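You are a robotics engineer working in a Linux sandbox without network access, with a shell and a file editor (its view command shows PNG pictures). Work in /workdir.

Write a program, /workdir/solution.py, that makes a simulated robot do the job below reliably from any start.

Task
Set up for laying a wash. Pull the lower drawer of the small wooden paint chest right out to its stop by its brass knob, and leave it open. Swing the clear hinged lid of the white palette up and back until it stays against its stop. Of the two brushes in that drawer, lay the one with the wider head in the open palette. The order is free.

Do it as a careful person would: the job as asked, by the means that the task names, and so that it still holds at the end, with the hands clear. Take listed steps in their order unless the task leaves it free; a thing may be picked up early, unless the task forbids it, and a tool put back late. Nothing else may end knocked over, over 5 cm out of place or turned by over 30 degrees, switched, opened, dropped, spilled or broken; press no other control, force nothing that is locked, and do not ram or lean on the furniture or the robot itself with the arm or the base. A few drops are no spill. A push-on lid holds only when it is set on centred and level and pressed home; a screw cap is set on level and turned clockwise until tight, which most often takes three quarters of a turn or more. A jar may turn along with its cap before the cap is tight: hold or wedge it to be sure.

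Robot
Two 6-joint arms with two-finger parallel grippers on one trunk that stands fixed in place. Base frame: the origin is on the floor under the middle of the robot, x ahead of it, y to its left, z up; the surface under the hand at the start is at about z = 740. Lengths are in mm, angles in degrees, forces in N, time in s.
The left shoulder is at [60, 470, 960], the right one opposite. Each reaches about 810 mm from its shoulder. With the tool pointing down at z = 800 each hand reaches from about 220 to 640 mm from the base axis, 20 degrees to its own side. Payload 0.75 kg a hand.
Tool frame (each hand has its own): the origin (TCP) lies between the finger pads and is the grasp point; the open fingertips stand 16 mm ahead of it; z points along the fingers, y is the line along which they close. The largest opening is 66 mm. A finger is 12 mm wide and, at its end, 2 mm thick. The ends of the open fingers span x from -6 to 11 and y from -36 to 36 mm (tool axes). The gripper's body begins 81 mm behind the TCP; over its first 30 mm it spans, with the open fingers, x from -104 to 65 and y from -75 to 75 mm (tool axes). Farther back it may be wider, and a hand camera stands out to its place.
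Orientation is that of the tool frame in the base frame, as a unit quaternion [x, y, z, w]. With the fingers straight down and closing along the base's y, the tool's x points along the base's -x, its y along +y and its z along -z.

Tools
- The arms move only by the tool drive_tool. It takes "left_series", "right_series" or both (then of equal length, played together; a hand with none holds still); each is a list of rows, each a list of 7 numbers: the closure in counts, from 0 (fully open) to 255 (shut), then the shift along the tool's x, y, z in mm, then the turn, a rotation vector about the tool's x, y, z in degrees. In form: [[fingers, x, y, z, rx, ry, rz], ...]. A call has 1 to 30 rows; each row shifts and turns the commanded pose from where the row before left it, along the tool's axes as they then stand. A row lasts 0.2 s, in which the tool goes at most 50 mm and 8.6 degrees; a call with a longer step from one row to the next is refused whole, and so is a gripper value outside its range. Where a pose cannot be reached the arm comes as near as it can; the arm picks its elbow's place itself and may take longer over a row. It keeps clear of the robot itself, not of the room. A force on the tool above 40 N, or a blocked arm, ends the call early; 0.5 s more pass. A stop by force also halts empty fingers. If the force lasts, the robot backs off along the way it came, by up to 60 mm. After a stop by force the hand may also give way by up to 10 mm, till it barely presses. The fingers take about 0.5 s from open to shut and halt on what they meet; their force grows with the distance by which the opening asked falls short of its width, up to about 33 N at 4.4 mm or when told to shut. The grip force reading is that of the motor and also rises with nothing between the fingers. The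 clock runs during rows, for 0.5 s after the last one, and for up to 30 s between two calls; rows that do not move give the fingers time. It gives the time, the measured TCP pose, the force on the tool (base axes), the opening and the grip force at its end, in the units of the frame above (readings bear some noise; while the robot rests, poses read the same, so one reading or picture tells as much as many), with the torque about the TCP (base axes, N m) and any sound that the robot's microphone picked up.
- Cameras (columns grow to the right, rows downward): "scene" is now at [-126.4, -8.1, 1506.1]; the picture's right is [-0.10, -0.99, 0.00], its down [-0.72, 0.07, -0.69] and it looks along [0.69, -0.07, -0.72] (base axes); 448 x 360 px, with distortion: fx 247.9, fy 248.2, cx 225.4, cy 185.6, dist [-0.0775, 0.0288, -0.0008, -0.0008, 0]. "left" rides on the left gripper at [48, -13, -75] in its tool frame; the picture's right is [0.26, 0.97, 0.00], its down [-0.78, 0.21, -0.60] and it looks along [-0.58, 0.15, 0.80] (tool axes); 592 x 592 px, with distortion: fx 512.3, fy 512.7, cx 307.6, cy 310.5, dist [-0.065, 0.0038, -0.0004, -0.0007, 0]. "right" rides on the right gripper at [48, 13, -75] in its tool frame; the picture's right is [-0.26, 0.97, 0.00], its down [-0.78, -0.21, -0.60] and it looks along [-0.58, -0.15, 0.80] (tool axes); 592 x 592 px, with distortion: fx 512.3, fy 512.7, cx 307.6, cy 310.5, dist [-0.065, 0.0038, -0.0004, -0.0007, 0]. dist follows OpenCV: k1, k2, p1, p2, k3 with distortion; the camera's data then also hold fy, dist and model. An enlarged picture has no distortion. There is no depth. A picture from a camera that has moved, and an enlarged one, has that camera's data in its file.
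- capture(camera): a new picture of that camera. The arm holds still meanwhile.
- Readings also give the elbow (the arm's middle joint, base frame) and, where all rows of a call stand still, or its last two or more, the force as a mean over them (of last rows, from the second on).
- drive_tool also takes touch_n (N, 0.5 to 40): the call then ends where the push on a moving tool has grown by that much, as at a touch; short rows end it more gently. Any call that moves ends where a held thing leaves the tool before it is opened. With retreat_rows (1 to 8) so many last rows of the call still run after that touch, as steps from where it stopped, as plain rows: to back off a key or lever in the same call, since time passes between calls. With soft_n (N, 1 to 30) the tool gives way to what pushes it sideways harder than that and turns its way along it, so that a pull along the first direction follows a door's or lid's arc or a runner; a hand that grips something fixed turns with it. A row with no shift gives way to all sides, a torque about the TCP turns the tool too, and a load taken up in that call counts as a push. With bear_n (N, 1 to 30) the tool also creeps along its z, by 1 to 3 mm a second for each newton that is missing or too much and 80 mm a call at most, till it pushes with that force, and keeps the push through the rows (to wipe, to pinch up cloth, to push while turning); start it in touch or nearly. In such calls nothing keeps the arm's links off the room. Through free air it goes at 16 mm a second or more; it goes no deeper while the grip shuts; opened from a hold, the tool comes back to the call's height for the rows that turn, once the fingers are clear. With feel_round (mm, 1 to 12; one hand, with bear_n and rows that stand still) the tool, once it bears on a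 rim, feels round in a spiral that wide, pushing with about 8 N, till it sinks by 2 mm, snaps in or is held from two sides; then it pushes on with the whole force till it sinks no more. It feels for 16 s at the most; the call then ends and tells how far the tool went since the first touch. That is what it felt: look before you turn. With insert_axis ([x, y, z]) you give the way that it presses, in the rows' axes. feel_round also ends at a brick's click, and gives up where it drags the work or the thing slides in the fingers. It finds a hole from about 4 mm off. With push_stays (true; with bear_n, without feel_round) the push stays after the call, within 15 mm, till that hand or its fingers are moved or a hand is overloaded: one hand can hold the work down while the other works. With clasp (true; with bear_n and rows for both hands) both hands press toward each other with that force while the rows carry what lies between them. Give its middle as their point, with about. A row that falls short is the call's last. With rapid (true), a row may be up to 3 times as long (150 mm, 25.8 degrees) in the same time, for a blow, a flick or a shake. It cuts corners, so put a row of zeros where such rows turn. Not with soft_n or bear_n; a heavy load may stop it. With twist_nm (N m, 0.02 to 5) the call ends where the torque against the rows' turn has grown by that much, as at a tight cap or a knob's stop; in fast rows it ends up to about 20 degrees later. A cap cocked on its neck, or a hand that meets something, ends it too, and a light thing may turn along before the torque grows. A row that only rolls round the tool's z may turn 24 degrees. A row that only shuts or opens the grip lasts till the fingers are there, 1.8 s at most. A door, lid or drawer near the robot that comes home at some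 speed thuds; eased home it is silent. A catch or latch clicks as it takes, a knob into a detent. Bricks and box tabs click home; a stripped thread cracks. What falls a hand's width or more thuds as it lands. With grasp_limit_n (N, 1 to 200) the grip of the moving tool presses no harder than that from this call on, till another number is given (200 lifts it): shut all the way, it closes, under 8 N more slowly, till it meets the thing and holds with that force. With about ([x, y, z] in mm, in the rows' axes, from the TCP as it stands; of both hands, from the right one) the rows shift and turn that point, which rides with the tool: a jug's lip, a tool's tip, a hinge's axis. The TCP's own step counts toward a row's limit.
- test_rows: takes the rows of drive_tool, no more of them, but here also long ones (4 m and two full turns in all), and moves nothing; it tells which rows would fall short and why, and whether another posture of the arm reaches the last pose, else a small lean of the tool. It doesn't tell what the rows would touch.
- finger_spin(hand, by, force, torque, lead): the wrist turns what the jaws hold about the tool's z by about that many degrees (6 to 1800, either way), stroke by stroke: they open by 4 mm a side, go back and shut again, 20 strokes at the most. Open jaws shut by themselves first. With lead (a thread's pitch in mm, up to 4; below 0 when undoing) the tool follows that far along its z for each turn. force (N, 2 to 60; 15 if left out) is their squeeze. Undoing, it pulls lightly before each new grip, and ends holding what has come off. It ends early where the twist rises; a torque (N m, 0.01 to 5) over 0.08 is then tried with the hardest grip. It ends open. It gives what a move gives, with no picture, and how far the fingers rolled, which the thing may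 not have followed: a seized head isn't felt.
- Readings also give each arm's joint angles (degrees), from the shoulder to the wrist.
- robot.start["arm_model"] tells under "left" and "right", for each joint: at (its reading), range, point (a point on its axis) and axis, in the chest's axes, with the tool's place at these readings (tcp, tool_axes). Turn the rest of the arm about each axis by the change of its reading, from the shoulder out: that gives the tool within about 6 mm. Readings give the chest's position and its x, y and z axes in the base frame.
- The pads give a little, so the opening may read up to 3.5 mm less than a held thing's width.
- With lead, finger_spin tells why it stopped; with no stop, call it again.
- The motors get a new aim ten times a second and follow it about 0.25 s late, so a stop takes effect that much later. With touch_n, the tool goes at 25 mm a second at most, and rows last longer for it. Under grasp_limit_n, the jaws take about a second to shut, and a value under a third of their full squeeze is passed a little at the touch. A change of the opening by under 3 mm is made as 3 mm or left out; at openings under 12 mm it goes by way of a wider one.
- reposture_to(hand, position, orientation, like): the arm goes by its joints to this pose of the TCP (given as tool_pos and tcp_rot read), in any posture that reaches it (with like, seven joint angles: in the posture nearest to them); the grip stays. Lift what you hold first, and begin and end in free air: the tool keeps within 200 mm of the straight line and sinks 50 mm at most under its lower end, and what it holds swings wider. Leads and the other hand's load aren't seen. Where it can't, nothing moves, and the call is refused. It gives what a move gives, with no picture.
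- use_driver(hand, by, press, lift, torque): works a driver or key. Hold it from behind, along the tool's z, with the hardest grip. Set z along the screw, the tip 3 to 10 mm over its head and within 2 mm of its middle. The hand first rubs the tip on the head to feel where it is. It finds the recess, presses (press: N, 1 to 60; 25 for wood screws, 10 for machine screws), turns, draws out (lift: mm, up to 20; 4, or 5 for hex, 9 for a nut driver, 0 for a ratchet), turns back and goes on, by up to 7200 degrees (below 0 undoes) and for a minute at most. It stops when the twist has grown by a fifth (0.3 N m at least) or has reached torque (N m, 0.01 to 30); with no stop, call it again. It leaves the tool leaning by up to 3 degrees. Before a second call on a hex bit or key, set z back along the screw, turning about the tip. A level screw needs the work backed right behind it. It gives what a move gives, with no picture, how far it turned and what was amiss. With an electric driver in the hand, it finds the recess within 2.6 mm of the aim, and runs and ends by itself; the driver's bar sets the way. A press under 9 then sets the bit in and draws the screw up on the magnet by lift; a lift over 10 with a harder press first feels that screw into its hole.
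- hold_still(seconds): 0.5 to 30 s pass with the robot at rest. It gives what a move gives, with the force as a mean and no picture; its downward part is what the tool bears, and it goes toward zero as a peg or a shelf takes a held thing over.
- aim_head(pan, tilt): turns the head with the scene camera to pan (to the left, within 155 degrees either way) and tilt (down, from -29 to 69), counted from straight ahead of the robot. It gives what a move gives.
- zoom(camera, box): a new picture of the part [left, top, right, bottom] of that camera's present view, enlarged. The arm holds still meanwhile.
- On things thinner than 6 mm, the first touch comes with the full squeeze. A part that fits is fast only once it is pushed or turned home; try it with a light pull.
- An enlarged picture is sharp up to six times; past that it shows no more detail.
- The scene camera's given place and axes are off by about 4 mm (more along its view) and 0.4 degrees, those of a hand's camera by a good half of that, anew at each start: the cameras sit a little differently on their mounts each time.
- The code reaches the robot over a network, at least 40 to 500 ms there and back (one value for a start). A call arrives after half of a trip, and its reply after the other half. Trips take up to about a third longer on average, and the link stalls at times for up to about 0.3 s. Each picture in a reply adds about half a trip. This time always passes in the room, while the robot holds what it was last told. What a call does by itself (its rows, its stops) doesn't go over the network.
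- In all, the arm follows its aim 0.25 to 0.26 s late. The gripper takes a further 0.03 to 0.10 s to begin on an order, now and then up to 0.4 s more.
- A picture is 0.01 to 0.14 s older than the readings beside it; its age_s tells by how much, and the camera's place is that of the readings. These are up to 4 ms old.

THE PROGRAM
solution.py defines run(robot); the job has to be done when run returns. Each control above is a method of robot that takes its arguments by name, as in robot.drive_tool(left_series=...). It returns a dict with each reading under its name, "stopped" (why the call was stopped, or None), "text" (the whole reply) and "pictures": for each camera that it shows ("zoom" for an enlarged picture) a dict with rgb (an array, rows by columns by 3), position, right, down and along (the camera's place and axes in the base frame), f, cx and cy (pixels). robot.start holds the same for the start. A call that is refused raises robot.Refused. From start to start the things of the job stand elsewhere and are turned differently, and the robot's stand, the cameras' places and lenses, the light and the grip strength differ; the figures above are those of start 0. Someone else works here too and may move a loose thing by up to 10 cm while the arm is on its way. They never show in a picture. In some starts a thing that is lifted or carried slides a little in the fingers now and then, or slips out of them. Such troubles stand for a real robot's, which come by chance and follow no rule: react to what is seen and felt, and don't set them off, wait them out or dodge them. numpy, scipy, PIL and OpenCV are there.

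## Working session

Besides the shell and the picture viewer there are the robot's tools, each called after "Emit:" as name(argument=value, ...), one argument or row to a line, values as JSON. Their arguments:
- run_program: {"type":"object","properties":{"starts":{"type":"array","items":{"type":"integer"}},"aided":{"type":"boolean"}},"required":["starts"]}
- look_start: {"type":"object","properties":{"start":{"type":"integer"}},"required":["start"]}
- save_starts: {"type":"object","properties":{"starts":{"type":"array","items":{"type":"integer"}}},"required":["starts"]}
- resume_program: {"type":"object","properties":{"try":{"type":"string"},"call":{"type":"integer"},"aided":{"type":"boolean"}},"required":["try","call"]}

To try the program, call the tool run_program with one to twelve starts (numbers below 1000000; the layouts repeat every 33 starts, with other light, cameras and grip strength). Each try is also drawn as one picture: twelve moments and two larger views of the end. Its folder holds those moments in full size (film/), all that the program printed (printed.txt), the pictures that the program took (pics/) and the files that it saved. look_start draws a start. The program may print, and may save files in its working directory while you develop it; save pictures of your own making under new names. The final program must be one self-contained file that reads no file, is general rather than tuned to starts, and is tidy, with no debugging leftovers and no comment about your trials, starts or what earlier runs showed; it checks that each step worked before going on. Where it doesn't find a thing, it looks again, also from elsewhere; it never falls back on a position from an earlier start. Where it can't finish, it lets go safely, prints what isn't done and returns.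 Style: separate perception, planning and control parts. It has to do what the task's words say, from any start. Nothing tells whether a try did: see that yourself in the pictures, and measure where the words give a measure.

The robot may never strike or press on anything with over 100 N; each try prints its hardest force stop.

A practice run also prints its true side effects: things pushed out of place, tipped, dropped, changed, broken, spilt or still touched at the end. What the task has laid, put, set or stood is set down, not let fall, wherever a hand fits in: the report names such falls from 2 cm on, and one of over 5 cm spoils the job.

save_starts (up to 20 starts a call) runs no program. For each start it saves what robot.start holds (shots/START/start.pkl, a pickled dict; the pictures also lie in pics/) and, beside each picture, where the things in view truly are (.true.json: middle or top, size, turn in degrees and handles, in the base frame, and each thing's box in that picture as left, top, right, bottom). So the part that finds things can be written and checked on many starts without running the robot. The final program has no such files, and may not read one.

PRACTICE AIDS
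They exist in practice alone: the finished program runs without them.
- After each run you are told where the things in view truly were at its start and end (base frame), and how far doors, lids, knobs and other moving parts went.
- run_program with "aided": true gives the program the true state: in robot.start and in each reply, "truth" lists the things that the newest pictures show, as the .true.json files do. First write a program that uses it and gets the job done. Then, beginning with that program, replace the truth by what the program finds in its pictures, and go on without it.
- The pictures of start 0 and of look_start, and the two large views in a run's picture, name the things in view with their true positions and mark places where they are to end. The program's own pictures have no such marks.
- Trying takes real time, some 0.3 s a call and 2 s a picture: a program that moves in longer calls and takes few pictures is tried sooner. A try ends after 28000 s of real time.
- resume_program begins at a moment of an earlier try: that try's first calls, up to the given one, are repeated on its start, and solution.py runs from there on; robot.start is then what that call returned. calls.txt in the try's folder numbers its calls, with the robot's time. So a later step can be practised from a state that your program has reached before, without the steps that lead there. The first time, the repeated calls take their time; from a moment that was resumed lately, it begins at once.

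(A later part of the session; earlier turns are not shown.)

```bash
cd /workdir && wc -l src/* && cat src/4_job.py
```

```text
  203 src/0_geometry.py
  391 src/1_perception.py
  541 src/2_planning.py
  164 src/3_control.py
  470 src/4_job.py
 1769 total
# ======================================================================================
# The job
# ======================================================================================

HEAD_POSES = ((5, 52), (35, 55), (-25, 52), (5, 40))
PRY_FORCE = 20.0
HARDEST_PRY = 38.0
SHOVE_FORCE = 5.0
FLOOR_FORCE = 5.0
NEARLY_OUT = DRAWER_TRAVEL - 15
MOST_TROUBLES = 20


class Job:
    """Looks at the scene, does the next step that is missing, and looks again."""

    def __init__(self, robot):
        self.motion = Motion(robot)
        self.arms = self.motion.arms
        self.eyes = Eyes(robot)
        self.pry_force = PRY_FORCE
        self.palette = self.home = self.chest = self.board = self.paints = self.veiled = self.brush = None
        self.holder = self.grip = self.stop_seen = None
        self.lid_angle = self.travel = self.press_down = self.shoves = 0
        self.unlatched = self.pulled = False
        self.narrow = []

    # ---- getting about ----

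    @property
    def models(self):
        return {name: arm.model for name, arm in self.arms.items()}

    def other(self, arm):
        return next(other for other in self.arms.values() if other is not arm)

    def furniture(self):
        return furniture(self.chest, self.travel)

    def things(self):
        return TRUNK if self.home is None else [*self.furniture(), *palette_boxes(self.palette, self.lid_angle)]

    def obstacles(self, arm):
        return [*ROOM, *self.things(), *arm_boxes(self.other(arm).model, self.other(arm).joints)]

    def go(self, arm, joints):
        load = place(np.linalg.inv(self.grip), BRUSH_OUTLINE) if arm is self.holder else NO_LOAD
        for waypoint in plan_transit(arm.model, arm.joints, joints, arm.width, self.obstacles(arm), load)[1:]:
            self.motion.follow({arm.name: waypoint}, 28)

    def begin(self, move, opening=None):
        if move.score == -np.inf:
            raise Trouble("the next move is out of reach")
        if opening is not None:
            self.motion.jaws(move.name, opening)
        self.go(self.arms[move.name], move.joints[0])

    def park(self):
        for arm in self.arms.values():
            if abs(arm.joints - parked(arm.model)).max() > 8:
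                self.go(arm, parked(arm.model))

    def withdraw(self):
        """After a trouble, takes the fingers back from whatever they are at."""
        if self.holder and not holds_brush(self.holder.width):
            self.holder = None
        for arm in self.arms.values():
            if arm is not self.holder and arm.opening == 0:
                self.motion.jaws(arm.name, arm.width + 14)
            for _ in range(3):
                with contextlib.suppress(Trouble):
                    escape = plan_escape(arm.model, arm.joints, arm.width, self.obstacles(arm))
                    self.motion.arrive({arm.name: escape}, 8, within=20)
                    break

    # ---- looking ----

    def palette_view(self, palette):
        return self.eyes.close_up(palette, (-135, -185, RIM_Z), (135, 185, RIM_Z))

    def board_view(self):
        return self.eyes.close_up(self.chest, (-70, -130, BOARD_Z), (320, 270, BOARD_Z))

    def look_from_hand(self, spot):
        arm = self.other(self.holder) if self.holder else self.arms["left" if spot[1] > 0 else "right"]
        for joints in plan_looks(arm.model, spot, 330, self.obstacles(arm), 2):
            self.motion.jaws(arm.name, FULL_OPENING)
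            self.go(arm, joints)
            yield self.eyes.from_hand(arm)

    def find_palette(self):
        """Looks where the palette was, then at every light rectangle. Once known, it is told by its paints."""
        def guesses():
            if self.palette is not None:
                yield self.palette
            yield from light_rectangles(self.eyes.overview(), TRAY_HALF + 3, RIM_Z - 6)

        for guess in guesses():
            if self.paints is None:
                palette, share = fit_tray(self.palette_view(guess), guess)
            else:
                guess = track_paint(self.paints, self.palette_view(guess), guess)
                palette, share = (None, 0) if guess is None else fit_rim(self.palette_view(guess), guess, (6, 3))
            note("share", share, guess, palette)
            if share > 0.5:
                return palette
        raise Trouble("the palette is not to be seen")

    def find_chest(self):
        for board in light_rectangles(self.eyes.overview(), BOARD_HALF, BOARD_Z):
            guess = board @ shift(-BOARD_MIDDLE * X)
            chest = fit_chest(self.eyes.close_up(guess, (0, -200, TABLE_Z), (20, 200, BOARD_Z)), guess)
            if chest is not None:
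                return chest
        raise Trouble("the paint chest is not to be seen")

    def follow_chest(self):
        before, self.board = self.board, self.board_view()
        self.chest = track_chest(before, self.board, self.chest)

    def wide_brush(self, brushes, floor):
        """The wide one of the brushes on one floor, or None. Among the paints a ferrule cannot be measured,
        but no other brush than the one that was picked up can have got there."""
        if floor == DRAWER_FLOOR and len(brushes) > 1 and not self.narrow:
            self.narrow = brushes[1:]
        for brush in brushes:
            if (self.grip is not None if floor == TRAY_FLOOR else is_wide(brush)) and is_new(brush.frame, self.narrow):
                return brush.frame
        return None

    def find_brush(self):
        """Looks in the drawer and in the palette, from the head and then from a hand, and last over the table."""
        def from_head(spot):
            return [self.eyes.close_up(shift(spot), (-170, -190, 0), (170, 190, 0))]

        likely = [place(self.chest, [-50, 0, DRAWER_FLOOR]), place(self.palette, TRAY_FLOOR * Z)]
        table = place(self.chest @ TABLE_EDGE, points(*grid((120, 320), (200, 0, 400, -200, 600)), TABLE_Z))
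        for spots, look in ((likely, from_head), (likely, self.look_from_hand), (table, from_head)):
            for spot in spots:
                for view in look(spot):
                    brushes = [brush for brush in find_brushes(view, spot + HANDLE_RADIUS * Z, 200)
                               if floor_at(brush.frame[:3, 3], self.palette, self.chest) == spot[2]]
                    note("brush", spot[2], *[[b.frame, b.width] for b in brushes])
                    wide = self.wide_brush(brushes, spot[2])
                    if wide is not None:
                        return wide
        raise Trouble("the wide brush is not to be seen")

    def first_look(self):
        for pan, tilt in HEAD_POSES:
            self.eyes.turn(pan, tilt)
            with contextlib.suppress(Trouble):
                self.chest, self.palette = self.find_chest(), self.find_palette()
                self.home, view = self.palette, self.palette_view(self.palette)
                self.paints, self.veiled = paint_features(view, self.palette), vividness(view, self.palette)
                return
        raise Trouble("the palette and the paint chest are not both to be seen")

    def survey(self):
        """Sees where everything is and how far the job has got."""
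        self.park()
        if self.home is None:
            self.first_look()
        self.palette = self.find_palette()
        clear = vividness(self.palette_view(self.palette), self.palette) / self.veiled
        self.lid_angle = LID_STOP if clear > 1.18 else 0.0
        if self.travel < 5:
            with contextlib.suppress(Trouble):
                self.chest = self.find_chest()
            self.board = self.board_view()
        else:
            self.follow_chest()
        self.travel = measure_travel(self.eyes.close_up(self.chest, (-200, -90, KNOB_Z), (40, 90, KNOB_Z)), self.chest)
        if self.pulled:
            self.stop_seen = self.stop_seen or self.travel
            self.pulled = self.travel > max(NEARLY_OUT, self.stop_seen - 4)
            note("stop", self.travel, self.stop_seen)
        note("survey", self.palette, self.chest, clear, self.travel)
        self.brush = None
        if self.pulled and self.lid_angle and not self.holder:
            self.brush = self.find_brush()
            self.park()

    def calibrate(self):
        """Learns where the fingers of one arm truly are, from pictures of the palette."""
        arm = next(arm for arm in self.arms.values() if arm.model is arm.nominal)
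        looks = []
        for joints in plan_looks(arm.nominal, place(self.palette, RIM_Z * Z), 330, self.obstacles(arm), 6):
            self.go(arm, joints)
            looks.append((arm.joints, self.eyes.picture(arm.name)))
        self.park()
        self.confirm_palette()
        model, share = fit_arm(arm.name, looks, self.paints, self.palette)
        note("cal", share)
        if share < 0.55:
            raise Trouble(f"the {arm.name} hand's pictures of the palette do not agree")
        arm.model = model

    # ---- the palette ----

    def confirm_palette(self, within=5.0):
        """Makes sure that the tray lies level where it did; gives the little that it has shifted."""
        view = self.palette_view(self.palette)
        guess = track_paint(self.paints, view, self.palette)
        palette, share = fit_rim(view, self.palette) if guess is None else fit_rim(view, guess, (6, 3))
        note("confirm", share, mismatch(palette, self.palette), guess is not None and mismatch(guess, self.palette))
        if share < 0.25 or mismatch(palette, self.palette) > within or is_tipped(self.paints, view, palette):
            raise Trouble("the palette does not lie as it did")
        return (palette - self.palette)[:3, 3]

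    def approach(self, moves):
        for move in sorted(moves, key=score_of):
            self.begin(move, FULL_OPENING)
        self.confirm_palette()
        self.motion.arrive(at(moves, 1))
        self.confirm_palette()

    def squeeze(self, moves, stage, force, pace=4):
        """Both hands press toward each other while they go through a part of their moves."""
        paths = at(moves, stage)
        front, rear = (self.arms[name].model.tool(np.atleast_2d(path)[-1]) for name, path in paths.items())
        across = unit((rear - front)[:3, 3] * [1, 1, 0])
        self.motion.follow(paths, pace, dict(zip(paths, force * np.array([1.1 * across - 0.05 * Z, -0.9 * across]))))

    def clasp(self, moves, force):
        self.approach(moves)
        self.squeeze(moves, 2, 0.15 * force)
        self.motion.rest(moves[1].name)
        self.squeeze(moves, 2, force)

    def unclasp(self, moves, on, off, above):
        self.squeeze(moves, on, 0)
        self.motion.arrive(at(moves, off), 6, within=5)
        self.motion.arrive(at(moves, above), within=10)

    def worth_shoving(self, goal):
        """Each further shove toward a goal needs a better reason."""
        return mismatch(goal, self.palette) > 3 + 3 * self.shoves

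    def shove(self, goal):
        moves = plan_shove(self.models, self.palette, goal, self.furniture())
        note("shove", goal, moves)
        self.clasp(moves, SHOVE_FORCE)
        self.squeeze(moves, slice(3, -2), SHOVE_FORCE, 6)
        self.unclasp(moves, -3, -2, -1)
        self.shoves += 1

    def pry(self):
        """Undoes the catch. If the tray has risen with the lid, it is set down, and the next time is harder."""
        moves = plan_pry(self.models, self.palette, self.furniture(), self.pry_force)
        note("pry", moves, self.pry_force, [m.joints[2:-2, 2].min() for m in moves])
        try:
            self.clasp(moves, 0.6 * self.pry_force)
            self.squeeze(moves, 3, 0.9 * self.pry_force)
            self.squeeze(moves, 4, self.pry_force)
            self.squeeze(moves, 5, self.pry_force)
        except Overload:
            self.pry_force -= 3
            raise
        self.pry_force = min(self.pry_force + 8, HARDEST_PRY)
        self.squeeze(moves, 5, SHOVE_FORCE)
        self.unlatched, self.shoves = not is_tipped(self.paints, self.palette_view(self.palette), self.palette), 0
        if self.unlatched:
            self.unclasp(moves, -3, -2, -1)
        else:
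            self.unclasp(moves, [4, 3, 2], 1, 0)

    def unlatch(self):
        end = plan_open_place(self.models, self.palette, self.home, self.chest, self.furniture())
        spot = plan_pry_place(self.models, self.palette, end, self.chest, self.furniture(), self.pry_force)
        if self.worth_shoving(spot):
            self.shove(spot)
        else:
            self.pry()

    def swing(self):
        """Swings the lid to its stop. If the tray rises with it, the catch still holds: it is set down again."""
        moves = plan_swing(self.models, self.palette, self.furniture())
        note("swing", moves)
        if total(moves) == -np.inf:
            raise Trouble("no arm can follow the lid")
        lift, last = moves[:1], moves[-1:]
        self.approach(lift)
        self.unlatched = False
        self.motion.arrive(at(lift, 2), 6)
        for stage in (3, 4):
            self.motion.follow(at(lift, stage), 6)
            try:
                self.confirm_palette(16)
            except Trouble:
                self.motion.arrive(at(lift, slice(stage - 1, 0, -1)), 5, within=5)
                raise
        self.motion.follow(at(lift, slice(5, -1)), 10)
        if len(moves) > 1:
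            self.lid_angle = lid_angle_at(self.palette, self.arms[lift[0].name].tool) - 5
            with contextlib.suppress(Trouble):
                last = [displaced(self.models[last[0].name], last[0], self.confirm_palette(40))]
            self.begin(last[0], FULL_OPENING)
            self.motion.arrive(at(last, 1))
            self.motion.follow(at(last, slice(2, 6)), 8)
            self.motion.arrive(at(lift, -1), 8, within=10)
            self.motion.follow(at(last, slice(6, -1)), 10)
        self.lid_angle = LID_STOP
        self.motion.arrive(at(last, -1), 8, within=10)

    def open_up(self):
        """Makes room for the lid and the drawer if need be, and opens the one that had better come first."""
        spot = plan_open_place(self.models, self.palette, self.home, self.chest, self.furniture())
        if self.worth_shoving(spot):
            self.shove(spot)
        elif not self.pulled and plan_opening(self.models, self.palette, self.chest)[0]:
            self.pull()
        else:
            self.swing()

    # ---- the drawer ----

    def take_knob(self):
        move = plan_pull(self.models, self.chest, self.travel, [*TRUNK, *palette_boxes(self.palette, self.lid_angle)])
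        arm = self.arms[move.name]
        self.begin(move, KNOB_OPENING)
        self.motion.arrive(at([move], 0))
        expected = place(self.chest, [-self.travel, 0, KNOB_Z])
        knob = find_knob(self.eyes.from_hand(arm), expected)
        if knob is None:
            raise Trouble("the knob is not where it was")
        self.confirm_palette()
        move = displaced(arm.model, move, knob - expected)
        self.motion.arrive(at([move], 1), 7)
        if abs(self.motion.jaws(arm.name, 0) - KNOB_SIZE) > 5:
            raise Trouble("the fingers missed the knob")
        note("knob", move, knob - expected)
        return move

    def draw_to_stop(self, move):
        """Pulls until the light chest begins to come along, or the hand gets no farther.
        If the chest comes along early, the next pull bears down on the knob to keep it in place."""
        arm, chests, travels = self.arms[move.name], [self.chest], [self.travel]
        for stage in range(2, len(PULLS) + 1):
            self.motion.follow(at([move], stage), 8, {arm.name: -self.press_down * Z})
            self.follow_chest()
            self.travel = -place(np.linalg.inv(self.chest), arm.tool[:3, 3])[0]
            travels.append(self.travel)
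            note("pulling", stage, self.travel, mismatch(self.chest, chests[0]), arm.width)
            if self.travel < NEARLY_OUT:
                chests.append(self.chest)
            elif mismatch(self.chest, chests[-1]) > 1.5 or (stage > 6 and self.travel - travels[-3] < 2):
                return
            if mismatch(self.chest, chests[0]) > 15:
                self.press_down += 8
                raise Trouble("the chest came along with its drawer")
        raise Trouble("the drawer has not come to its stop")

    def pull(self):
        """A drawer that was already out, and tears its knob from the fingers, is at its stop too."""
        move = self.take_knob()
        with contextlib.suppress(Slip) if self.travel > NEARLY_OUT else contextlib.nullcontext():
            self.draw_to_stop(move)
        self.motion.rest(move.name)
        self.motion.jaws(move.name, KNOB_OPENING)
        self.travel, self.pulled, self.stop_seen = DRAWER_TRAVEL, True, None
        self.motion.arrive(at([move], [-2, -1]), 8, within=10)

    # ---- the brush ----

    def check_hold(self, arm):
        note("hold", arm.name, arm.width)
        if not holds_brush(arm.width):
            raise Trouble("the brush is not between the fingers")

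    def pick(self):
        grip, move = plan_pick(self.models, self.brush, self.palette, self.things())
        arm = self.arms[move.name]
        self.begin(move, FULL_OPENING)
        self.motion.arrive(at([move], 0))
        aside = sight_handle(self.eyes.from_hand(arm), self.brush, GRIP_STATIONS[0])
        note("pick", move, aside)
        if aside is None:
            raise Trouble("the brush is not where it was")
        moves = [displaced(arm.model, move, aside * self.brush[:3, 1])]
        self.motion.jaws(arm.name, BRUSH_OPENING)
        self.motion.arrive(at(moves, [1, 2]), 8)
        self.motion.follow(at(moves, 3), 5, {arm.name: -FLOOR_FORCE * Z})
        note("floor", self.motion.miss(arm.name, moves[0].joints[3]))
        self.motion.jaws(arm.name, 0)
        self.check_hold(arm)
        self.holder, self.grip = arm, grip
        self.motion.follow(at(moves, [2, 1, 0]), 8)
        self.check_hold(arm)

    def hand_over(self):
        giver, taker = self.holder, self.other(self.holder)
        grip, (give, take) = plan_meeting(giver.model, self.grip, taker.model, self.palette, self.things())
        note("meet", give, take)
        self.begin(give)
        self.motion.arrive(at([give], 1))
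        self.check_hold(giver)
        self.begin(take, KNOB_OPENING)
        self.motion.arrive(at([take], 1), 7)
        self.motion.jaws(taker.name, 0)
        self.check_hold(taker)
        self.holder, self.grip = taker, grip
        self.motion.jaws(giver.name, KNOB_OPENING)
        self.motion.arrive(at([give], 0), 8, within=10)
        self.go(giver, parked(giver.model))

    def set_down(self, move):
        self.check_hold(self.holder)
        self.motion.arrive(at([move], [1, 2]), 8)
        self.motion.arrive(at([move], 3), 5, within=5)
        note("down", self.motion.miss(move.name, move.joints[3]))
        self.motion.jaws(move.name, BRUSH_OPENING)
        self.holder = None
        self.motion.arrive(at([move], [2, 1, 0]), 8, within=10)

    def move_brush(self):
        if not self.holder:
            self.pick()
        if plan_lay(self.holder.model, self.grip, self.palette, self.things()).score < EASY_SCORE:
            self.hand_over()
        move = plan_lay(self.holder.model, self.grip, self.palette, self.things())
        note("lay", move)
        self.begin(move)
        self.confirm_palette()
        self.set_down(move)

    # ---- the whole ----

    def missing(self):
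        laid = self.brush is not None and lies_in_tray(self.brush, self.palette)
        parts = (("the lid is not open", self.lid_angle == LID_STOP), ("the drawer is not pulled out", self.pulled),
                 ("the wide brush is not in the palette", laid))
        return [text for text, done in parts if not done]

    def next_step(self):
        if any(arm.model is arm.nominal for arm in self.arms.values()):
            return self.calibrate
        if not self.lid_angle:
            return self.open_up if self.unlatched else self.unlatch
        return self.move_brush if self.pulled else self.pull

    def leave(self):
        self.withdraw()
        if self.holder:
            move = plan_put_aside(self.holder.model, self.grip, self.chest, self.things())
            self.begin(move)
            self.set_down(move)
        self.park()


def run(robot):
    job = Job(robot)
    troubles = 0
    for _ in range(30):
        try:
            if troubles:
                job.withdraw()
            job.survey()
            if not job.missing() or troubles == MOST_TROUBLES:
                break
            job.next_step()()
        except (Trouble, robot.Refused) as trouble:
            print("Trouble:", trouble)
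            note("TROUBLE", trouble)
            troubles += 1
            if troubles > MOST_TROUBLES:
                break
    with contextlib.suppress(Trouble, robot.Refused):
        job.leave()
    print("Not done: " + "; ".join(job.missing()) if job.missing() else "Done.")
```

```bash
cd /workdir && grep -n -A8 "^floor\|floor" runs/064_start106/notes.txt | head -40 | cut -c1-260; ls runs/064_start106 | head -80; sed -n 325,345p runs/064_start106/calls.txt | cut -c1-200
```

```text
82:floor [0.78 -0.66 2.9] 
83-hold right 9.5 
84-hold right 9.5 
85-meet r21 l21 
86-hold right 9.5 
87-hold left 0.00 
88-TROUBLE the brush is not between the fingers <move_brush hand_over check_hold> #339 
89-share 0.95 <395 169 y111.0> <394 168 y111.1> 
90-travel 0.24 0.03 
calls.txt
film
film.png
job114.pkl
job148.pkl
job17.pkl
job184.pkl
job215.pkl
job268.pkl
job308.pkl
job355.pkl
job385.pkl
job416.pkl
job445.pkl
job476.pkl
job507.pkl
job51.pkl
job536.pkl
job564.pkl
job595.pkl
job626.pkl
job654.pkl
job685.pkl
job716.pkl
job745.pkl
job774.pkl
job801.pkl
job830.pkl
job860.pkl
job889.pkl
job92.pkl
notes.txt
pics
printed.txt
solution.py
325 954.9 s drive_tool
326 959.7 s drive_tool
327 965.4 s drive_tool
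328 968.1 s drive_tool
329 972.9 s drive_tool
330 975.3 s drive_tool
331 976.9 s drive_tool
332 981.3 s drive_tool
333 986.5 s drive_tool
334 989.6 s drive_tool
335 993.7 s drive_tool
336 996.1 s drive_tool
337 998.5 s drive_tool
338 1000.9 s drive_tool
339 1002.4 s drive_tool
340 1004.0 s drive_tool
341 1007.6 s drive_tool
342 1012.2 s drive_tool
343 1014.6 s drive_tool
344 1019.1 s drive_tool
345 1024.2 s drive_tool
```

```bash
cd /workdir && cat src/2_planning.py
```

```text
# ======================================================================================
# Planning: from poses to joint paths
# ======================================================================================

# ---- what is in the way ----

Box = namedtuple("Box", "frame low high")
Move = namedtuple("Move", "name joints score")
FAR = 3000.0
NO_LOAD = np.zeros((0, 3))
ROOM = [Box(pose(), (-FAR, -FAR, 0), (FAR, FAR, TABLE_Z))]
TABLE_EDGE = flat_pose(0, 0, -4.6) @ shift(-416 * X)
TRUNK = [Box(pose(), (-FAR, -620, 795), (177, 620, 835)),
         Box(pose(), (-FAR, -130, 0), (-30, 130, 1700)),
         *(Box(shift([60, 470 * side, 0]), (-150, -90, 800), (90, 90, 930)) for side in SIDES.values())]


def lid_frame(palette, angle):
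    return palette @ turned_about(HINGE, spin(Y, -np.asarray(angle, float)))


def lid_angle_at(palette, tool):
    """The angle of a lid that passes between the fingers."""
    x, _, z = place(np.linalg.inv(palette), tool[:3, 3]) - HINGE
    return np.degrees(np.arctan2(z, x) - np.arcsin((np.mean(LID_Z) - HINGE[2]) / np.hypot(x, z)))


def palette_boxes(palette, angle):
    """The tray's walls with its narrow side well, and the lid with its tab."""
    (x, y), lid = TRAY_HALF, lid_frame(palette, angle)
    return [Box(palette, (x - 4, -y, 0), (x, y, TRAY_TOP)), Box(palette, (-x, -y, 0), (4 - x, y, TRAY_TOP)),
            Box(palette, (-x, DIVIDER_Y - 2, 0), (x, y, TRAY_TOP)), Box(palette, (-x, -y, 0), (x, 4 - y, TRAY_TOP)),
            Box(lid, (*-LID_HALF, LID_Z[0]), (*LID_HALF, LID_Z[1])), Box(lid, (x, -30, 778), (TAB_X, 30, 782))]


def chest_boxes(chest):
    """The chest with its upper knob, and the things that lie and stand behind and beside it."""
    return [Box(chest, (CHEST_FRONT, -197, 0), (270, 197, BOARD_Z)),
            Box(chest, (3, -197, BOARD_Z - 8), (270, 197, BOARD_Z + 2)),
            Box(chest, (-10, -11, UPPER_KNOB_Z - 11), (CHEST_FRONT, 11, UPPER_KNOB_Z + 11)),
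            Box(chest, (60, -FAR, 0), (FAR, -197, 1000)),
            Box(chest, (85, 197, 0), (FAR, FAR, 800)),
            Box(chest, (200, -FAR, 0), (FAR, FAR, FAR))]


def drawer_boxes(chest, travel):
    frame = chest @ shift(points(-np.asarray(travel, float), 0, 0))
    return [Box(frame, (CHEST_FRONT, -186, 0), (CHEST_FRONT + 12, 186, 813)),
            Box(frame, (CHEST_FRONT, 170, 0), (200, 186, 810)),
            Box(frame, (CHEST_FRONT, -186, 0), (200, -170, 810)),
            Box(frame, (-10, -11, KNOB_Z - 11), (CHEST_FRONT, 11, KNOB_Z + 11))]


def furniture(chest, travel):
    return [*TRUNK, *chest_boxes(chest), *drawer_boxes(chest, travel)]


def arm_boxes(model, joints):
    tool, elbow, wrist = model.links(joints)
    boxes = [Box(tool, (-28, -58, -70), (28, 58, TIP)), Box(tool, (-25, -77, -112), (66, 77, -70)),
             Box(tool, (-108, -45, -240), (45, 45, -77))]
    for a, b in ((model.shoulder, elbow), (elbow, wrist)):
        rot = tool_rot(azimuth(b - a), -np.degrees(np.arcsin(unit(b - a)[2])))
        boxes.append(Box(pose(rot, a), (-55, -45, -30), (55, 45, norm(b - a) + 30)))
    return boxes


def finger_points(opening, backs=(0, 6, 14, 24, 36, 50, 70, 90)):
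    """Points on the four long edges of both fingers (2 x n x 3, tool frame); the first four are the tip's."""
    back, edge, outer = grid(backs, (-1, 1), (0, 1))
    finger = points(edge * np.minimum(6 + 0.4 * back, 28),
                    opening / 2 + outer * np.minimum(2 + 0.46 * back, 26), TIP - back)
    return np.array([finger * [1, -1, 1], finger])


BODY = np.array([*((x, y, -95, 17) for x in (-6, 22) for y in (-60, -30, 0, 30, 60)),
                 (52, -13, -84, 14), (52, 13, -84, 14), (-80, 0, -105, 28), (-80, 0, -135, 28), (-45, 0, -125, 28),
                 (0, 0, -130, 38), (0, 0, -165, 40), (0, 0, -200, 42)], float)


def gaps(spots, boxes):
    """The distance of each spot from the nearest box; below zero inside one."""
    least = np.full(spots.shape[:-1], FAR)
    for frame, low, high in boxes:
        local = (spots - frame[..., None, :3, 3]) @ frame[..., :3, :3]
        out = np.maximum(np.subtract(low, local), np.subtract(local, high))
        least = np.minimum(least, norm(np.maximum(out, 0)) + np.minimum(out.max(-1), 0))
    return least


def carried(tool, local):
    return local @ np.swapaxes(tool[..., :3, :3], -1, -2) + tool[..., None, :3, 3]


def clearance(model, joints, opening, boxes, work=(), load=NO_LOAD):
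    """How far an arm and its load stay from the boxes; from the work, only the fingers need not."""
    tool, elbow, wrist = model.links(joints)
    along = np.linspace(0, 0.85, 6)[:, None]
    body = np.concatenate([carried(tool, BODY[:, :3]), elbow[..., None, :] + along * (wrist - elbow)[..., None, :]], -2)
    radii = np.r_[BODY[:, 3], [40.0] * len(along)]
    fingers = carried(tool, np.vstack([*finger_points(opening), load]))
    return np.minimum((gaps(body, [*boxes, *work]) - radii).min(-1), gaps(fingers, boxes).min(-1))


def rate_paths(model, tools, opening, boxes, work=(), cost=0.0, force=0.0):
    """Joint paths for candidate tool paths (k x n x 4 x 4), in both bends of the wrist, and a score for each:
    roomy and relaxed is high, impossible is minus infinity. The harder an arm is to push, the more its elbow
    should be bent: in a stretched arm, friction takes the force reading to the limit."""
    bent = np.interp(force, (20, 36), (58, 90))
    joints = np.concatenate([model.solve(tools, bend) for bend in (1, -1)])
    spare = np.minimum(joints - JOINT_LOW, JOINT_HIGH - joints).min((1, 2))
    jumps = abs(np.diff(joints, axis=1, prepend=joints[:, :1])).max((1, 2))
    straight = abs(joints[..., 4]).min(1)
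    able = np.flatnonzero((spare > 5) & (jumps < 50) & (straight > 10))
    score = np.full(len(joints), -np.inf)
    if len(able):
        room = clearance(model, joints[able], opening, boxes, work).min(1)
        strain = (np.interp(joints[able, :, 2].min(1), (0, bent - 10, bent), (bent - 10, 3, 0))
                  + np.maximum(25 - straight[able], 0) / 2 + abs(joints[able][..., [3, 5]]).max(1).sum(-1) * 0.02)
        price = np.tile(np.broadcast_to(cost, len(tools)), 2)[able]
        score[able] = np.where(room > 3, np.minimum(room, 25) - strain - price, -np.inf)
    return joints, score


def best_path(model, tools, *conditions, **more):
    joints, score = rate_paths(model, tools, *conditions, **more)
    return Move(model.name, joints[score.argmax()], score.max())


def displaced(model, move, by):
    """The same move for a thing that has turned out to lie a little elsewhere."""
    joints = model.solve(shift(by) @ model.tool(move.joints), np.sign(move.joints[0, 4]))
    if np.isnan(joints).any():
        raise Trouble(f"the {model.name} arm does not reach that far")
    return move._replace(joints=joints)


def at(moves, stage):
    return {move.name: move.joints[stage] for move in moves}


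def score_of(move):
    return move.score


def total(moves):
    return sum(map(score_of, moves))


def shortfall(moves):
    return sum(min(move.score - 18, 0) for move in moves)


# ---- through free air ----

def plan_transit(model, start, goal, opening, boxes, load=NO_LOAD):
    """Joint waypoints from start to goal that keep clear of the boxes: the shortest of many tried detours."""
    weight = np.array([1, 1, 0.8, 0.3, 0.4, 0.2])
    ends = np.array([start, goal])
    tight = clearance(model, ends, opening, boxes, load=load) - 2

    def free(a, b):
        joints = np.linspace(a, b, int(norm((b - a) * weight) / 1.5) + 2)
        need = np.minimum((tight + 0.8 * norm((joints[:, None] - ends) * weight)).min(1), 30)
        return all((clearance(model, joints[::n], opening, boxes, load=load) >= need[::n]).all() for n in (6, 1))

    chance = np.random.default_rng(0)
    routes = [ends]
    for reach in np.linspace(0.15, 1.5, 400):
        detours = ends + reach * (chance.normal(size=(2, 6)) * [12, 10, 15, 25, 25, 15] + [0, -35, 10, 0, 0, 0])
        routes.append(np.array([start, *np.clip(detours, JOINT_LOW + 15, JOINT_HIGH - 15), goal]))
    for route in routes:
        if all(map(free, route[:-1], route[1:])):
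            return route
    raise Trouble(f"the {model.name} arm finds no free way")


def plan_escape(model, joints, opening, boxes):
    """A short way back and up for a hand that is close to something."""
    if clearance(model, joints, opening, boxes) < 20:
        for back, up in ((60, 40), (30, 60), (0, 70), (60, 0), (25, 25)):
            tools = shift(points(0, 0, [0, 0, up])) @ model.tool(joints) @ shift(points(0, 0, [-back / 2, -back, -back]))
            path = model.solve(tools, np.sign(joints[4]))
            room = clearance(model, np.vstack([joints, path]), opening, boxes)
            if abs(path - joints).max() < 45 and room.min() > min(room[0], 8) - 4:
                return path
    return joints


def parked(model):
    return model.solve(pose(tool_rot(0, 90), [300, 640 * SIDES[model.name], 1080]), 1)


def plan_looks(model, target, distance, boxes, count):
    """Joints from which the hand camera sees a target: the easiest, then those most unlike the ones before."""
    heading, dip, roll = grid(np.arange(-60, 61, 20), np.arange(30, 131, 20), np.arange(-180, 180, 45))
    rot = tool_rot(azimuth(target - model.shoulder) + heading, dip, roll)
    rot = rot[(rot @ model.gaze)[:, 2] < -0.6]
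    tools = pose(rot, target - rot @ (model.lens + distance * model.gaze))[:, None]
    joints, score = rate_paths(model, tools, FULL_OPENING, boxes)
    good = np.argsort(-score)[:(score > score.max() - 6).sum()]
    joints = joints[good, 0]
    joints = joints[clearance(model, joints, FULL_OPENING, boxes) > 45]
    chosen = list(joints[:1])
    while 0 < len(chosen) < min(count, len(joints)):
        chosen.append(joints[norm((joints[:, None] - chosen) * [2, 2, 2, 1, 1, 0.7]).min(1).argmax()])
    return chosen


def through(*stretches):
    """Candidate tool paths (k x n x 4 x 4) from single poses and from stretches of poses."""
    return np.concatenate([s if s.ndim == 4 else s[:, None] for s in stretches], 1)


# ---- the palette between both hands ----

def hands_along(models, palette, side):
    """The arms for a front corner of the palette and for the rear corner across from it."""
    diagonal = palette[:3, :3] @ points(TRAY_HALF[0], side * TRAY_HALF[1], 0)
    return sorted(models.values(), key=lambda model: -model.shoulder @ diagonal)


def plan_fork(model, corner, way, boxes, force=0.0):
    """A steep hand takes a corner of the lid between its open fingers and stays with it along the palette's way.
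    The path runs: above, off, on at each pose of the way, off, above."""
    out = unit(points(*corner, 0))
    dip, roll, lean, gap = grid((55, 70, 80, 92, 104, 116), (0, 180), (0, -18, 18), (26, 18))
    spot = points(*(corner * LID_HALF), LID_Z[1] - 3) - out * (FULL_OPENING / 2 + 3)
    on = (pose(spin(out, lean) @ tool_rot(azimuth(-out), dip, roll), spot)
          @ shift(points(16 * np.cos(np.radians(roll)), 0, 25 - TIP)))
    off = shift(gap[:, None] * out - lean[:, None] / 3 * np.cross(Z, out)) @ on
    above = shift(70 * Z) @ off
    tools = through(way[0] @ above, way[0] @ off, way @ on[:, None], way[-1] @ off, way[-1] @ above)
    cost = abs(dip - 70) * (0.3 if corner[0] > 0 else 0.15) + abs(lean) * 0.2 + (26 - gap) * 0.6
    return best_path(model, tools, FULL_OPENING, boxes, ROOM, cost, force)


def plan_shove(models, start, goal, boxes):
    """Both hands slide the palette, held by two opposite corners."""
    way = blend(start, goal, 4)
    return max(([plan_fork(model, sign * np.array([1, side]), way, boxes)
                 for sign, model in zip((1, -1), hands_along(models, way[1], side))] for side in (1, -1)), key=total)


def plan_pry(models, palette, boxes, force):
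    """The lid's catch is stronger than the tray is heavy, and only the pads grip the tray. So one open hand takes
    a front corner, holds the side wall down with one pad and rolls until its other finger has raised the lid's edge.
    The other hand backs the opposite corner. The paths run: above, off, on (through the roll), off, above."""
    toe, dips, rolls = 21.0, np.array([36.0, 39, 42]), np.linspace(9, 26.5 + 0.22 * force, 4)
    work = [*ROOM, *palette_boxes(palette, 0)]
    options = []
    for side in (1, -1):
        front, rear = hands_along(models, palette, side)
        rot = spin(X, -side * rolls) @ tool_rot(180 + side * toe, dips[:, None])
        pad, lifter = points(0, -side * FULL_OPENING / 2, TIP), points(-6, side * FULL_OPENING / 2, TIP)
        spot = points(TRAY_HALF[0] - 1 - (rot[:, :1] @ (lifter - pad))[..., 0], side * TRAY_HALF[1], TABLE_Z + 12)
        on = pose(rot, spot) @ shift(-pad)
        off, above = shift([15, 15 * side, 2]), shift([28, 28 * side, 70])
        tools = through(above @ on[:, 0], off @ on[:, 0], on, off @ on[:, -1], above @ on[:, -1])
        options.append([best_path(front, palette @ tools, FULL_OPENING, boxes, work, (dips - 48) * 2, force),
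                        plan_fork(rear, -np.array([1, side]), np.array([palette] * len(rolls)), boxes, force)])
    return max(options, key=total)


# ---- the lid and the drawer ----

def plan_stretch(model, palette, first, last, boxes):
    """Open jaws straddle the lid's edge from one angle to another: one finger lifts the lid, the other eases it down
    beyond its balance. The path runs: four poses that lead in, seven along the arc, and out."""
    edges = np.array([(TAB_X, 0, 0), *((LID_HALF[0], side * 125, 0) for side in (1, -1)),
                      *((80, side * LID_HALF[1], 90 * side) for side in (1, -1))])
    edge, roll, skew, tilt, end_skew, end_tilt = grid(range(len(edges)), (90, -90), (0, -30, 30),
                                                      (0, 30) if first else (10,), (0, -35, 35), (-40, -15, 10))
    rim = flat_pose(*edges[edge.astype(int)].T)
    angles = np.r_[first, np.linspace(first + 15, last, 6)] if first else np.linspace(20, last, 7)
    rot = (spin(Y, -np.linspace(tilt, end_tilt, 7).T)
           @ tool_rot(180 + np.linspace(skew, end_skew, 7).T, 0, roll[:, None]))
    lower_tip = shift(points(0, np.sign(roll) * FULL_OPENING / 2, -TIP))
    brink = 6 * np.sin(np.radians(abs(skew))) - 11 * (edge == 0)
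    bearing = pose(rot, points(brink - 1, 0, LID_Z[0])[:, None]) @ shift(13 * Z) @ lower_tip[:, None]
    balanced = np.clip((angles - 55) / 25, first > 0, 1)[:, None, None]
    shallow = (edges[edge.astype(int), 2] != 0) & (not first)
    hold = bearing + balanced * (pose(rot, points(np.where(shallow, -4, -22), 0, np.mean(LID_Z))[:, None]) - bearing)
    arc = lid_frame(pose(), angles) @ rim[:, None] @ hold
    if first:
        lead = [arc[:, 0] @ shift(-back * Z) for back in (80, 60, 40, 20)]
    else:
        rot = spin(Y, -17) @ tool_rot(180 + skew, 0, roll)
        lead = [rim @ pose(rot, points(brink + out, 0, z)) @ lower_tip
                for out, z in ((45, 835), (26, 768), (-1, 776), (-9, 793))]
    tools = palette @ through(*lead, arc, arc[:, -1] @ shift(-70 * Z))
    work = [*ROOM, *palette_boxes(palette, np.r_[[first] * 4, angles, last])]
    cost = (5 * (edge > 0) * (not first) + 0.08 * (abs(skew) + abs(end_tilt)) + 0.04 * abs(end_skew - skew)
            + shallow * ((10 - end_tilt) / 10) ** 2 - 18)
    return best_path(model, tools, FULL_OPENING, boxes, work, cost)


def plan_swing(models, palette, boxes):
    """One stretch if an arm can follow the lid all the way; else one arm hands the lid over to the other."""
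    options = [[plan_stretch(model, palette, 0, LID_STOP, boxes)] for model in models.values()]
    for angle, (lifter, taker) in itertools.product((55, 35), itertools.permutations(models.values())):
        if max(map(shortfall, options)) > -8:
            break
        lift = plan_stretch(lifter, palette, 0, angle, boxes)
        if lift.score > -np.inf:
            held = [box for joints in lift.joints[-2:] for box in arm_boxes(lifter, joints)]
            options.append([lift, plan_stretch(taker, palette, angle, LID_STOP, [*boxes, *held])])
    return max(options, key=lambda moves: shortfall(moves) - 4 * len(moves))


KNOB_OPENING = 44.0
PULLS = np.r_[0, 25, 70, 115, DRAWER_TRAVEL + np.arange(0, 21, 4)]


def plan_pull(models, chest, travel, boxes):
    """The path runs: off the knob, on it through the pulls that are still to be made, and up."""
    heading, dip = grid((0, -10, 10), (28, 36, 44, 52))
    travels = np.maximum(PULLS, travel)
    on = pose(tool_rot(heading, dip)[:, None], points(-travels - 3, 0, KNOB_Z))
    tools = chest @ through(on[:, 0] @ shift(-60 * Z), on, shift([-15, 0, 50]) @ on[:, -1])
    work = [*ROOM, *chest_boxes(chest), *drawer_boxes(chest, np.r_[travel, travels, DRAWER_TRAVEL])]
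    cost = abs(heading) * 0.4 + (dip - 28) * 0.25 - 8
    return max((best_path(model, tools, KNOB_OPENING, boxes, work, cost) for model in models.values()), key=score_of)


def plan_opening(models, palette, chest):
    """Whether the drawer had better be pulled before the lid is swung, and the moves for both."""
    options = []
    for travel, angle in ((0, LID_STOP), (DRAWER_TRAVEL, 0)):
        moves = [plan_pull(models, chest, 0, [*TRUNK, *palette_boxes(palette, angle)])]
        if moves[0].score > -np.inf:
            moves += plan_swing(models, palette, furniture(chest, travel))
        options.append((travel > 0, moves))
        if shortfall(moves) > -4 or separation(palette_boxes(palette, 0), open_drawer(chest)) < 6:
            break
    return max(options, key=lambda option: shortfall(option[1]))


# ---- where the palette should lie ----

FARTHEST_SHIFT = 48.5
FARTHEST_TURN = 28.0


def open_drawer(chest):
    front, *_, knob = drawer_boxes(chest, DRAWER_TRAVEL + 4)
    return [front._replace(high=(200, *front.high[1:])), knob]


def separation(these, those):
    """How far two sets of upright boxes lie apart, seen from above; below zero where they overlap."""
    def beyond(a, b):
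        corners = carried(np.linalg.inv(a.frame) @ b.frame, grid(*zip(b.low, b.high)).T[::2])[..., :2]
        return np.maximum(corners.min(-2) - a.high[:2], a.low[:2] - corners.max(-2)).max(-1)
    return np.min([np.maximum(beyond(a, b), beyond(b, a)) for a in these for b in those], 0)


def room_to_open(places, chest):
    """The room that a palette has for swinging its lid back and for standing beside the open drawer."""
    def behind(box):
        lean, height = np.radians(LID_STOP - 90), min(box.high[2] - HINGE[2], 2 * LID_HALF[0])
        reach = (LID_Z[1] - HINGE[2]) / np.cos(lean) + height * np.tan(lean)
        return separation([Box(places, (HINGE[0] - reach, -LID_HALF[1], 0), (HINGE[0], LID_HALF[1], 0))], [box])

    fixed, drawer = [TRUNK[0], *chest_boxes(chest)], open_drawer(chest)
    beside_drawer = np.min([separation([Box(places, (*-TRAY_HALF, 0), (*TRAY_HALF, 0))], drawer), *map(behind, drawer)], 0)
    return np.min([separation(palette_boxes(places, 0)[-2:], fixed), *map(behind, fixed), beside_drawer + 5], 0)


def places_around(frame, reach, step, turns):
    ticks = step * np.arange(-(reach // step), reach // step + 1)
    x, y, turn = grid(ticks, ticks, turns)
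    return (shift(points(x, y, 0)) @ frame @ flat_pose(0, 0, turn))[np.hypot(x, y) <= reach]


def supported(places, home, chest):
    """Whether places lie well within the table's front edge, or no nearer to it than the palette was."""
    def depth(frames):
        return place(np.linalg.inv(chest @ TABLE_EDGE), frames[..., :3, 3])[..., 0]
    return depth(places) >= min(depth(home), 95) - 8


def best_place(models, places, bonus, merit, boxes):
    """The place that is best for the next steps, counting the effort and the risk of getting there; or None.
    The first place is where the palette lies now."""
    palette, away = places[0], np.arange(len(places)) > 0
    distance, turn = apart(places, palette)
    bonus = bonus - distance * 0.04 - turn * 0.06 - 6 * away
    hope = bonus + np.where(away, shortfall(plan_shove(models, palette, palette, boxes)), FAR)
    best, most = None, -np.inf
    for tried in range(150):
        i = hope.argmax()
        if hope[i] <= most + 4 + 0.2 * tried:
            break
        hope[mismatch(places, places[i]) < 20 if i else 0] = -np.inf
        worth = bonus[i] + (shortfall(plan_shove(models, palette, places[i], boxes)) if i else 0)
        for moves in merit(places[i]) if worth > most else ():
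            worth += shortfall(moves)
            if worth <= most:
                break
        if worth > most:
            best, most = places[i], worth
    return best


def plan_open_place(models, palette, home, chest, boxes):
    """Where the palette is to end: with room for its lid and the drawer, and if at all possible near its own place."""
    def merit(spot):
        yield plan_opening(models, spot, chest)[1]

    for reach, step, least in ((FARTHEST_SHIFT, 4, -3), (200, 16, 12)):
        places = np.concatenate([[palette], places_around(home, reach - 1, step, np.arange(-26, 27, 2))])
        distance, turn = apart(places, home)
        room = room_to_open(places, chest)
        bonus = (np.interp(room, (-3, 8, 20), (-16, 8, 20)) - np.maximum(turn - 23, 0) * 0.7
                 - np.interp(distance, (30, 40, 44, FARTHEST_SHIFT, 200), (0, 3, 8, 24, 45)))
        allowed = (room > least) & (distance < reach) & (turn < FARTHEST_TURN) & supported(places, home, chest)
        spot = best_place(models, places, np.where(allowed, bonus, -np.inf), merit, boxes)
        if spot is not None:
            return spot
    raise Trouble("there is no place where the palette can stand open")


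def plan_pry_place(models, palette, end, chest, boxes, force):
    """Where the catch is to be undone; if it can be, where the palette is or where it is to end."""
    def merit(spot):
        yield plan_pry(models, spot, boxes, force)
        if mismatch(spot, end) > 0:
            yield plan_shove(models, spot, end, boxes)

    places = np.concatenate([[palette, end], places_around(palette, 115, 35, np.arange(-48, 49, 12))])
    room = separation(palette_boxes(places, 0)[-2:], boxes)
    allowed = (room >= min(room[0], 15)) & supported(places, palette, chest)
    spot = best_place(models, places, np.where(allowed, -4.0 * (mismatch(places, end) > 0), -np.inf), merit, boxes)
    if spot is None:
        raise Trouble("the hands cannot get at the palette's corners")
    return spot


# ---- the brush ----

BRUSH_OPENING = 24.0
BRUSH_OUTLINE = np.vstack([points(np.linspace(-HANDLE_HALF, HANDLE_HALF, 7), 0, 0),
                           points(*grid((HANDLE_HALF + 30, BRUSH_END), (-WIDE_HEAD / 2, WIDE_HEAD / 2)), 0)])
GRIP_STATIONS = (38.0, 6.0)
EASY_SCORE = 8.0


def floor_at(spot, palette, chest):
    in_tray, in_chest = (place(np.linalg.inv(frame), spot)[:2] for frame in (palette, chest))
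    if (abs(in_tray) < TRAY_HALF).all():
        return TRAY_FLOOR
    return DRAWER_FLOOR if in_chest[0] > CHEST_FRONT - DRAWER_TRAVEL and abs(in_chest[1]) < 180 else TABLE_Z


def lies_in_tray(brush, palette):
    ends = place(np.linalg.inv(palette) @ brush, points([-50, 50], 0, 0))
    return (abs(ends[:, :2]) < TRAY_HALF).all()


def holds_brush(width):
    return 4 < width < 2 * HANDLE_RADIUS + 5


def brush_grips(station):
    """Tool poses in the brush frame that pinch the handle there, with the fingertips down at the floor."""
    tilt, lean, flip = grid(np.arange(-36, 37, 12), (0, -4, 4, -8, 8, -12, 12, -20, 20, -28, 28), (0, 180))
    rot = spin(X, lean) @ tool_rot(0, 90 + tilt, flip)
    return pose(rot, points(station, 0, 5 * np.sin(np.radians(abs(tilt))) - HANDLE_RADIUS)) @ shift(-TIP * Z)


def descents(tools):
    return shift(points(0, 0, [90, 55, 25, 0])) @ tools.reshape(-1, 1, 4, 4)


def rate_grips(model, brushes, grips, boxes):
    """A score for each place of the brush with each grip."""
    score = rate_paths(model, descents(brushes[:, None] @ grips), BRUSH_OPENING, boxes, ROOM)[1]
    return score.reshape(2, len(brushes), len(grips)).max(0) - abs(grips[:, :2, 2]) @ [2, 4]


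def tray_places(palette, boxes):
    """Places for the brush on the tray's floor, and what each costs for being near a wall or off the middle."""
    x, turn, end = grid((0, -25, 25, -50, 50), np.arange(-45, 46, 15), (90, -90))
    places = palette @ pose(spin(Z, turn + end), points(x, (DIVIDER_Y - TRAY_HALF[1]) / 2, TRAY_FLOOR + HANDLE_RADIUS))
    places = places @ shift((HANDLE_HALF - BRUSH_END) / 2 * X)
    room = gaps(carried(places, BRUSH_OUTLINE), boxes).min(-1)
    return places[room > 16], (abs(x) * 0.1 + np.maximum(28 - room, 0) * 0.4)[room > 16]


def table_places(chest, boxes):
    x, y, turn = grid((150, 250), np.arange(-200, 701, 100), np.arange(0, 360, 45))
    places = chest @ TABLE_EDGE @ pose(spin(Z, turn), points(x, y, TABLE_Z + HANDLE_RADIUS))
    return places, np.where(gaps(carried(places, BRUSH_OUTLINE), boxes).min(-1) > 30, 0, np.inf)


def rate_laying(model, grips, palette, boxes):
    places, cost = tray_places(palette, boxes)
    return (rate_grips(model, places, grips, boxes) - cost[:, None]).max(0)


def plan_pick(models, brush, palette, boxes):
    """The grip and the way down to the brush; a grip that also serves to lay it in the tray is preferred."""
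    grips = brush_grips(GRIP_STATIONS[0])
    options = []
    for model in models.values():
        score = rate_grips(model, brush[None], grips, boxes)[0]
        able = score > -np.inf
        if able.any():
            score[able] += 0.15 * np.clip(rate_laying(model, grips[able], palette, boxes), 0, 20)
            grip = grips[score.argmax()]
            options.append((score.max(), grip, best_path(model, descents(brush @ grip), BRUSH_OPENING, boxes, ROOM)))
    if not options:
        raise Trouble("no hand can get at the brush")
    return max(options, key=lambda option: option[0])[1:]


def plan_lay(model, grip, palette, boxes):
    places, cost = tray_places(palette, boxes)
    return best_path(model, descents(places @ grip), BRUSH_OPENING, boxes, ROOM, cost)


def plan_put_aside(model, grip, chest, boxes):
    places, cost = table_places(chest, boxes)
    return best_path(model, descents(places @ grip), BRUSH_OPENING, boxes, ROOM, cost)


def plan_meeting(giver, grip, taker, palette, boxes):
    """The hands face each other and the taker pinches the handle beside the giver's fingers.
    Gives the taker's grip and both moves; the paths run: off, on."""
    grips = brush_grips(max(GRIP_STATIONS, key=lambda station: abs(station - place(grip, TIP * Z)[0])))
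    new_grip = grips[rate_laying(taker, grips, palette, boxes).argmax()]
    x, z, heading, roll = grid((330, 420), (900, 980, 1060, 1140), (0, -25, 25), np.arange(0, 360, 45))
    brushes = pose(tool_rot(90 * SIDES[giver.name] + heading, 0, roll), points(x, 0, z))
    boxes = [*boxes, *ROOM]
    cost = np.where(gaps(carried(brushes, BRUSH_OUTLINE), boxes).min(-1) > 40, (z - 900) * 0.02, np.inf)
    rated = [rate_paths(model, through(brushes @ hold @ shift(-70 * Z), brushes @ hold), KNOB_OPENING, boxes, cost=cost)
             for model, hold in ((giver, grip), (taker, pose(spin(X, 180)) @ new_grip @ shift(6 * Z)))]
    i = sum(score.reshape(2, -1).max(0) for _, score in rated).argmax()
    return new_grip, [max((Move(model.name, joints[k], score[k]) for k in (i, i + len(brushes))), key=score_of)
                      for model, (joints, score) in zip((giver, taker), rated)]
```

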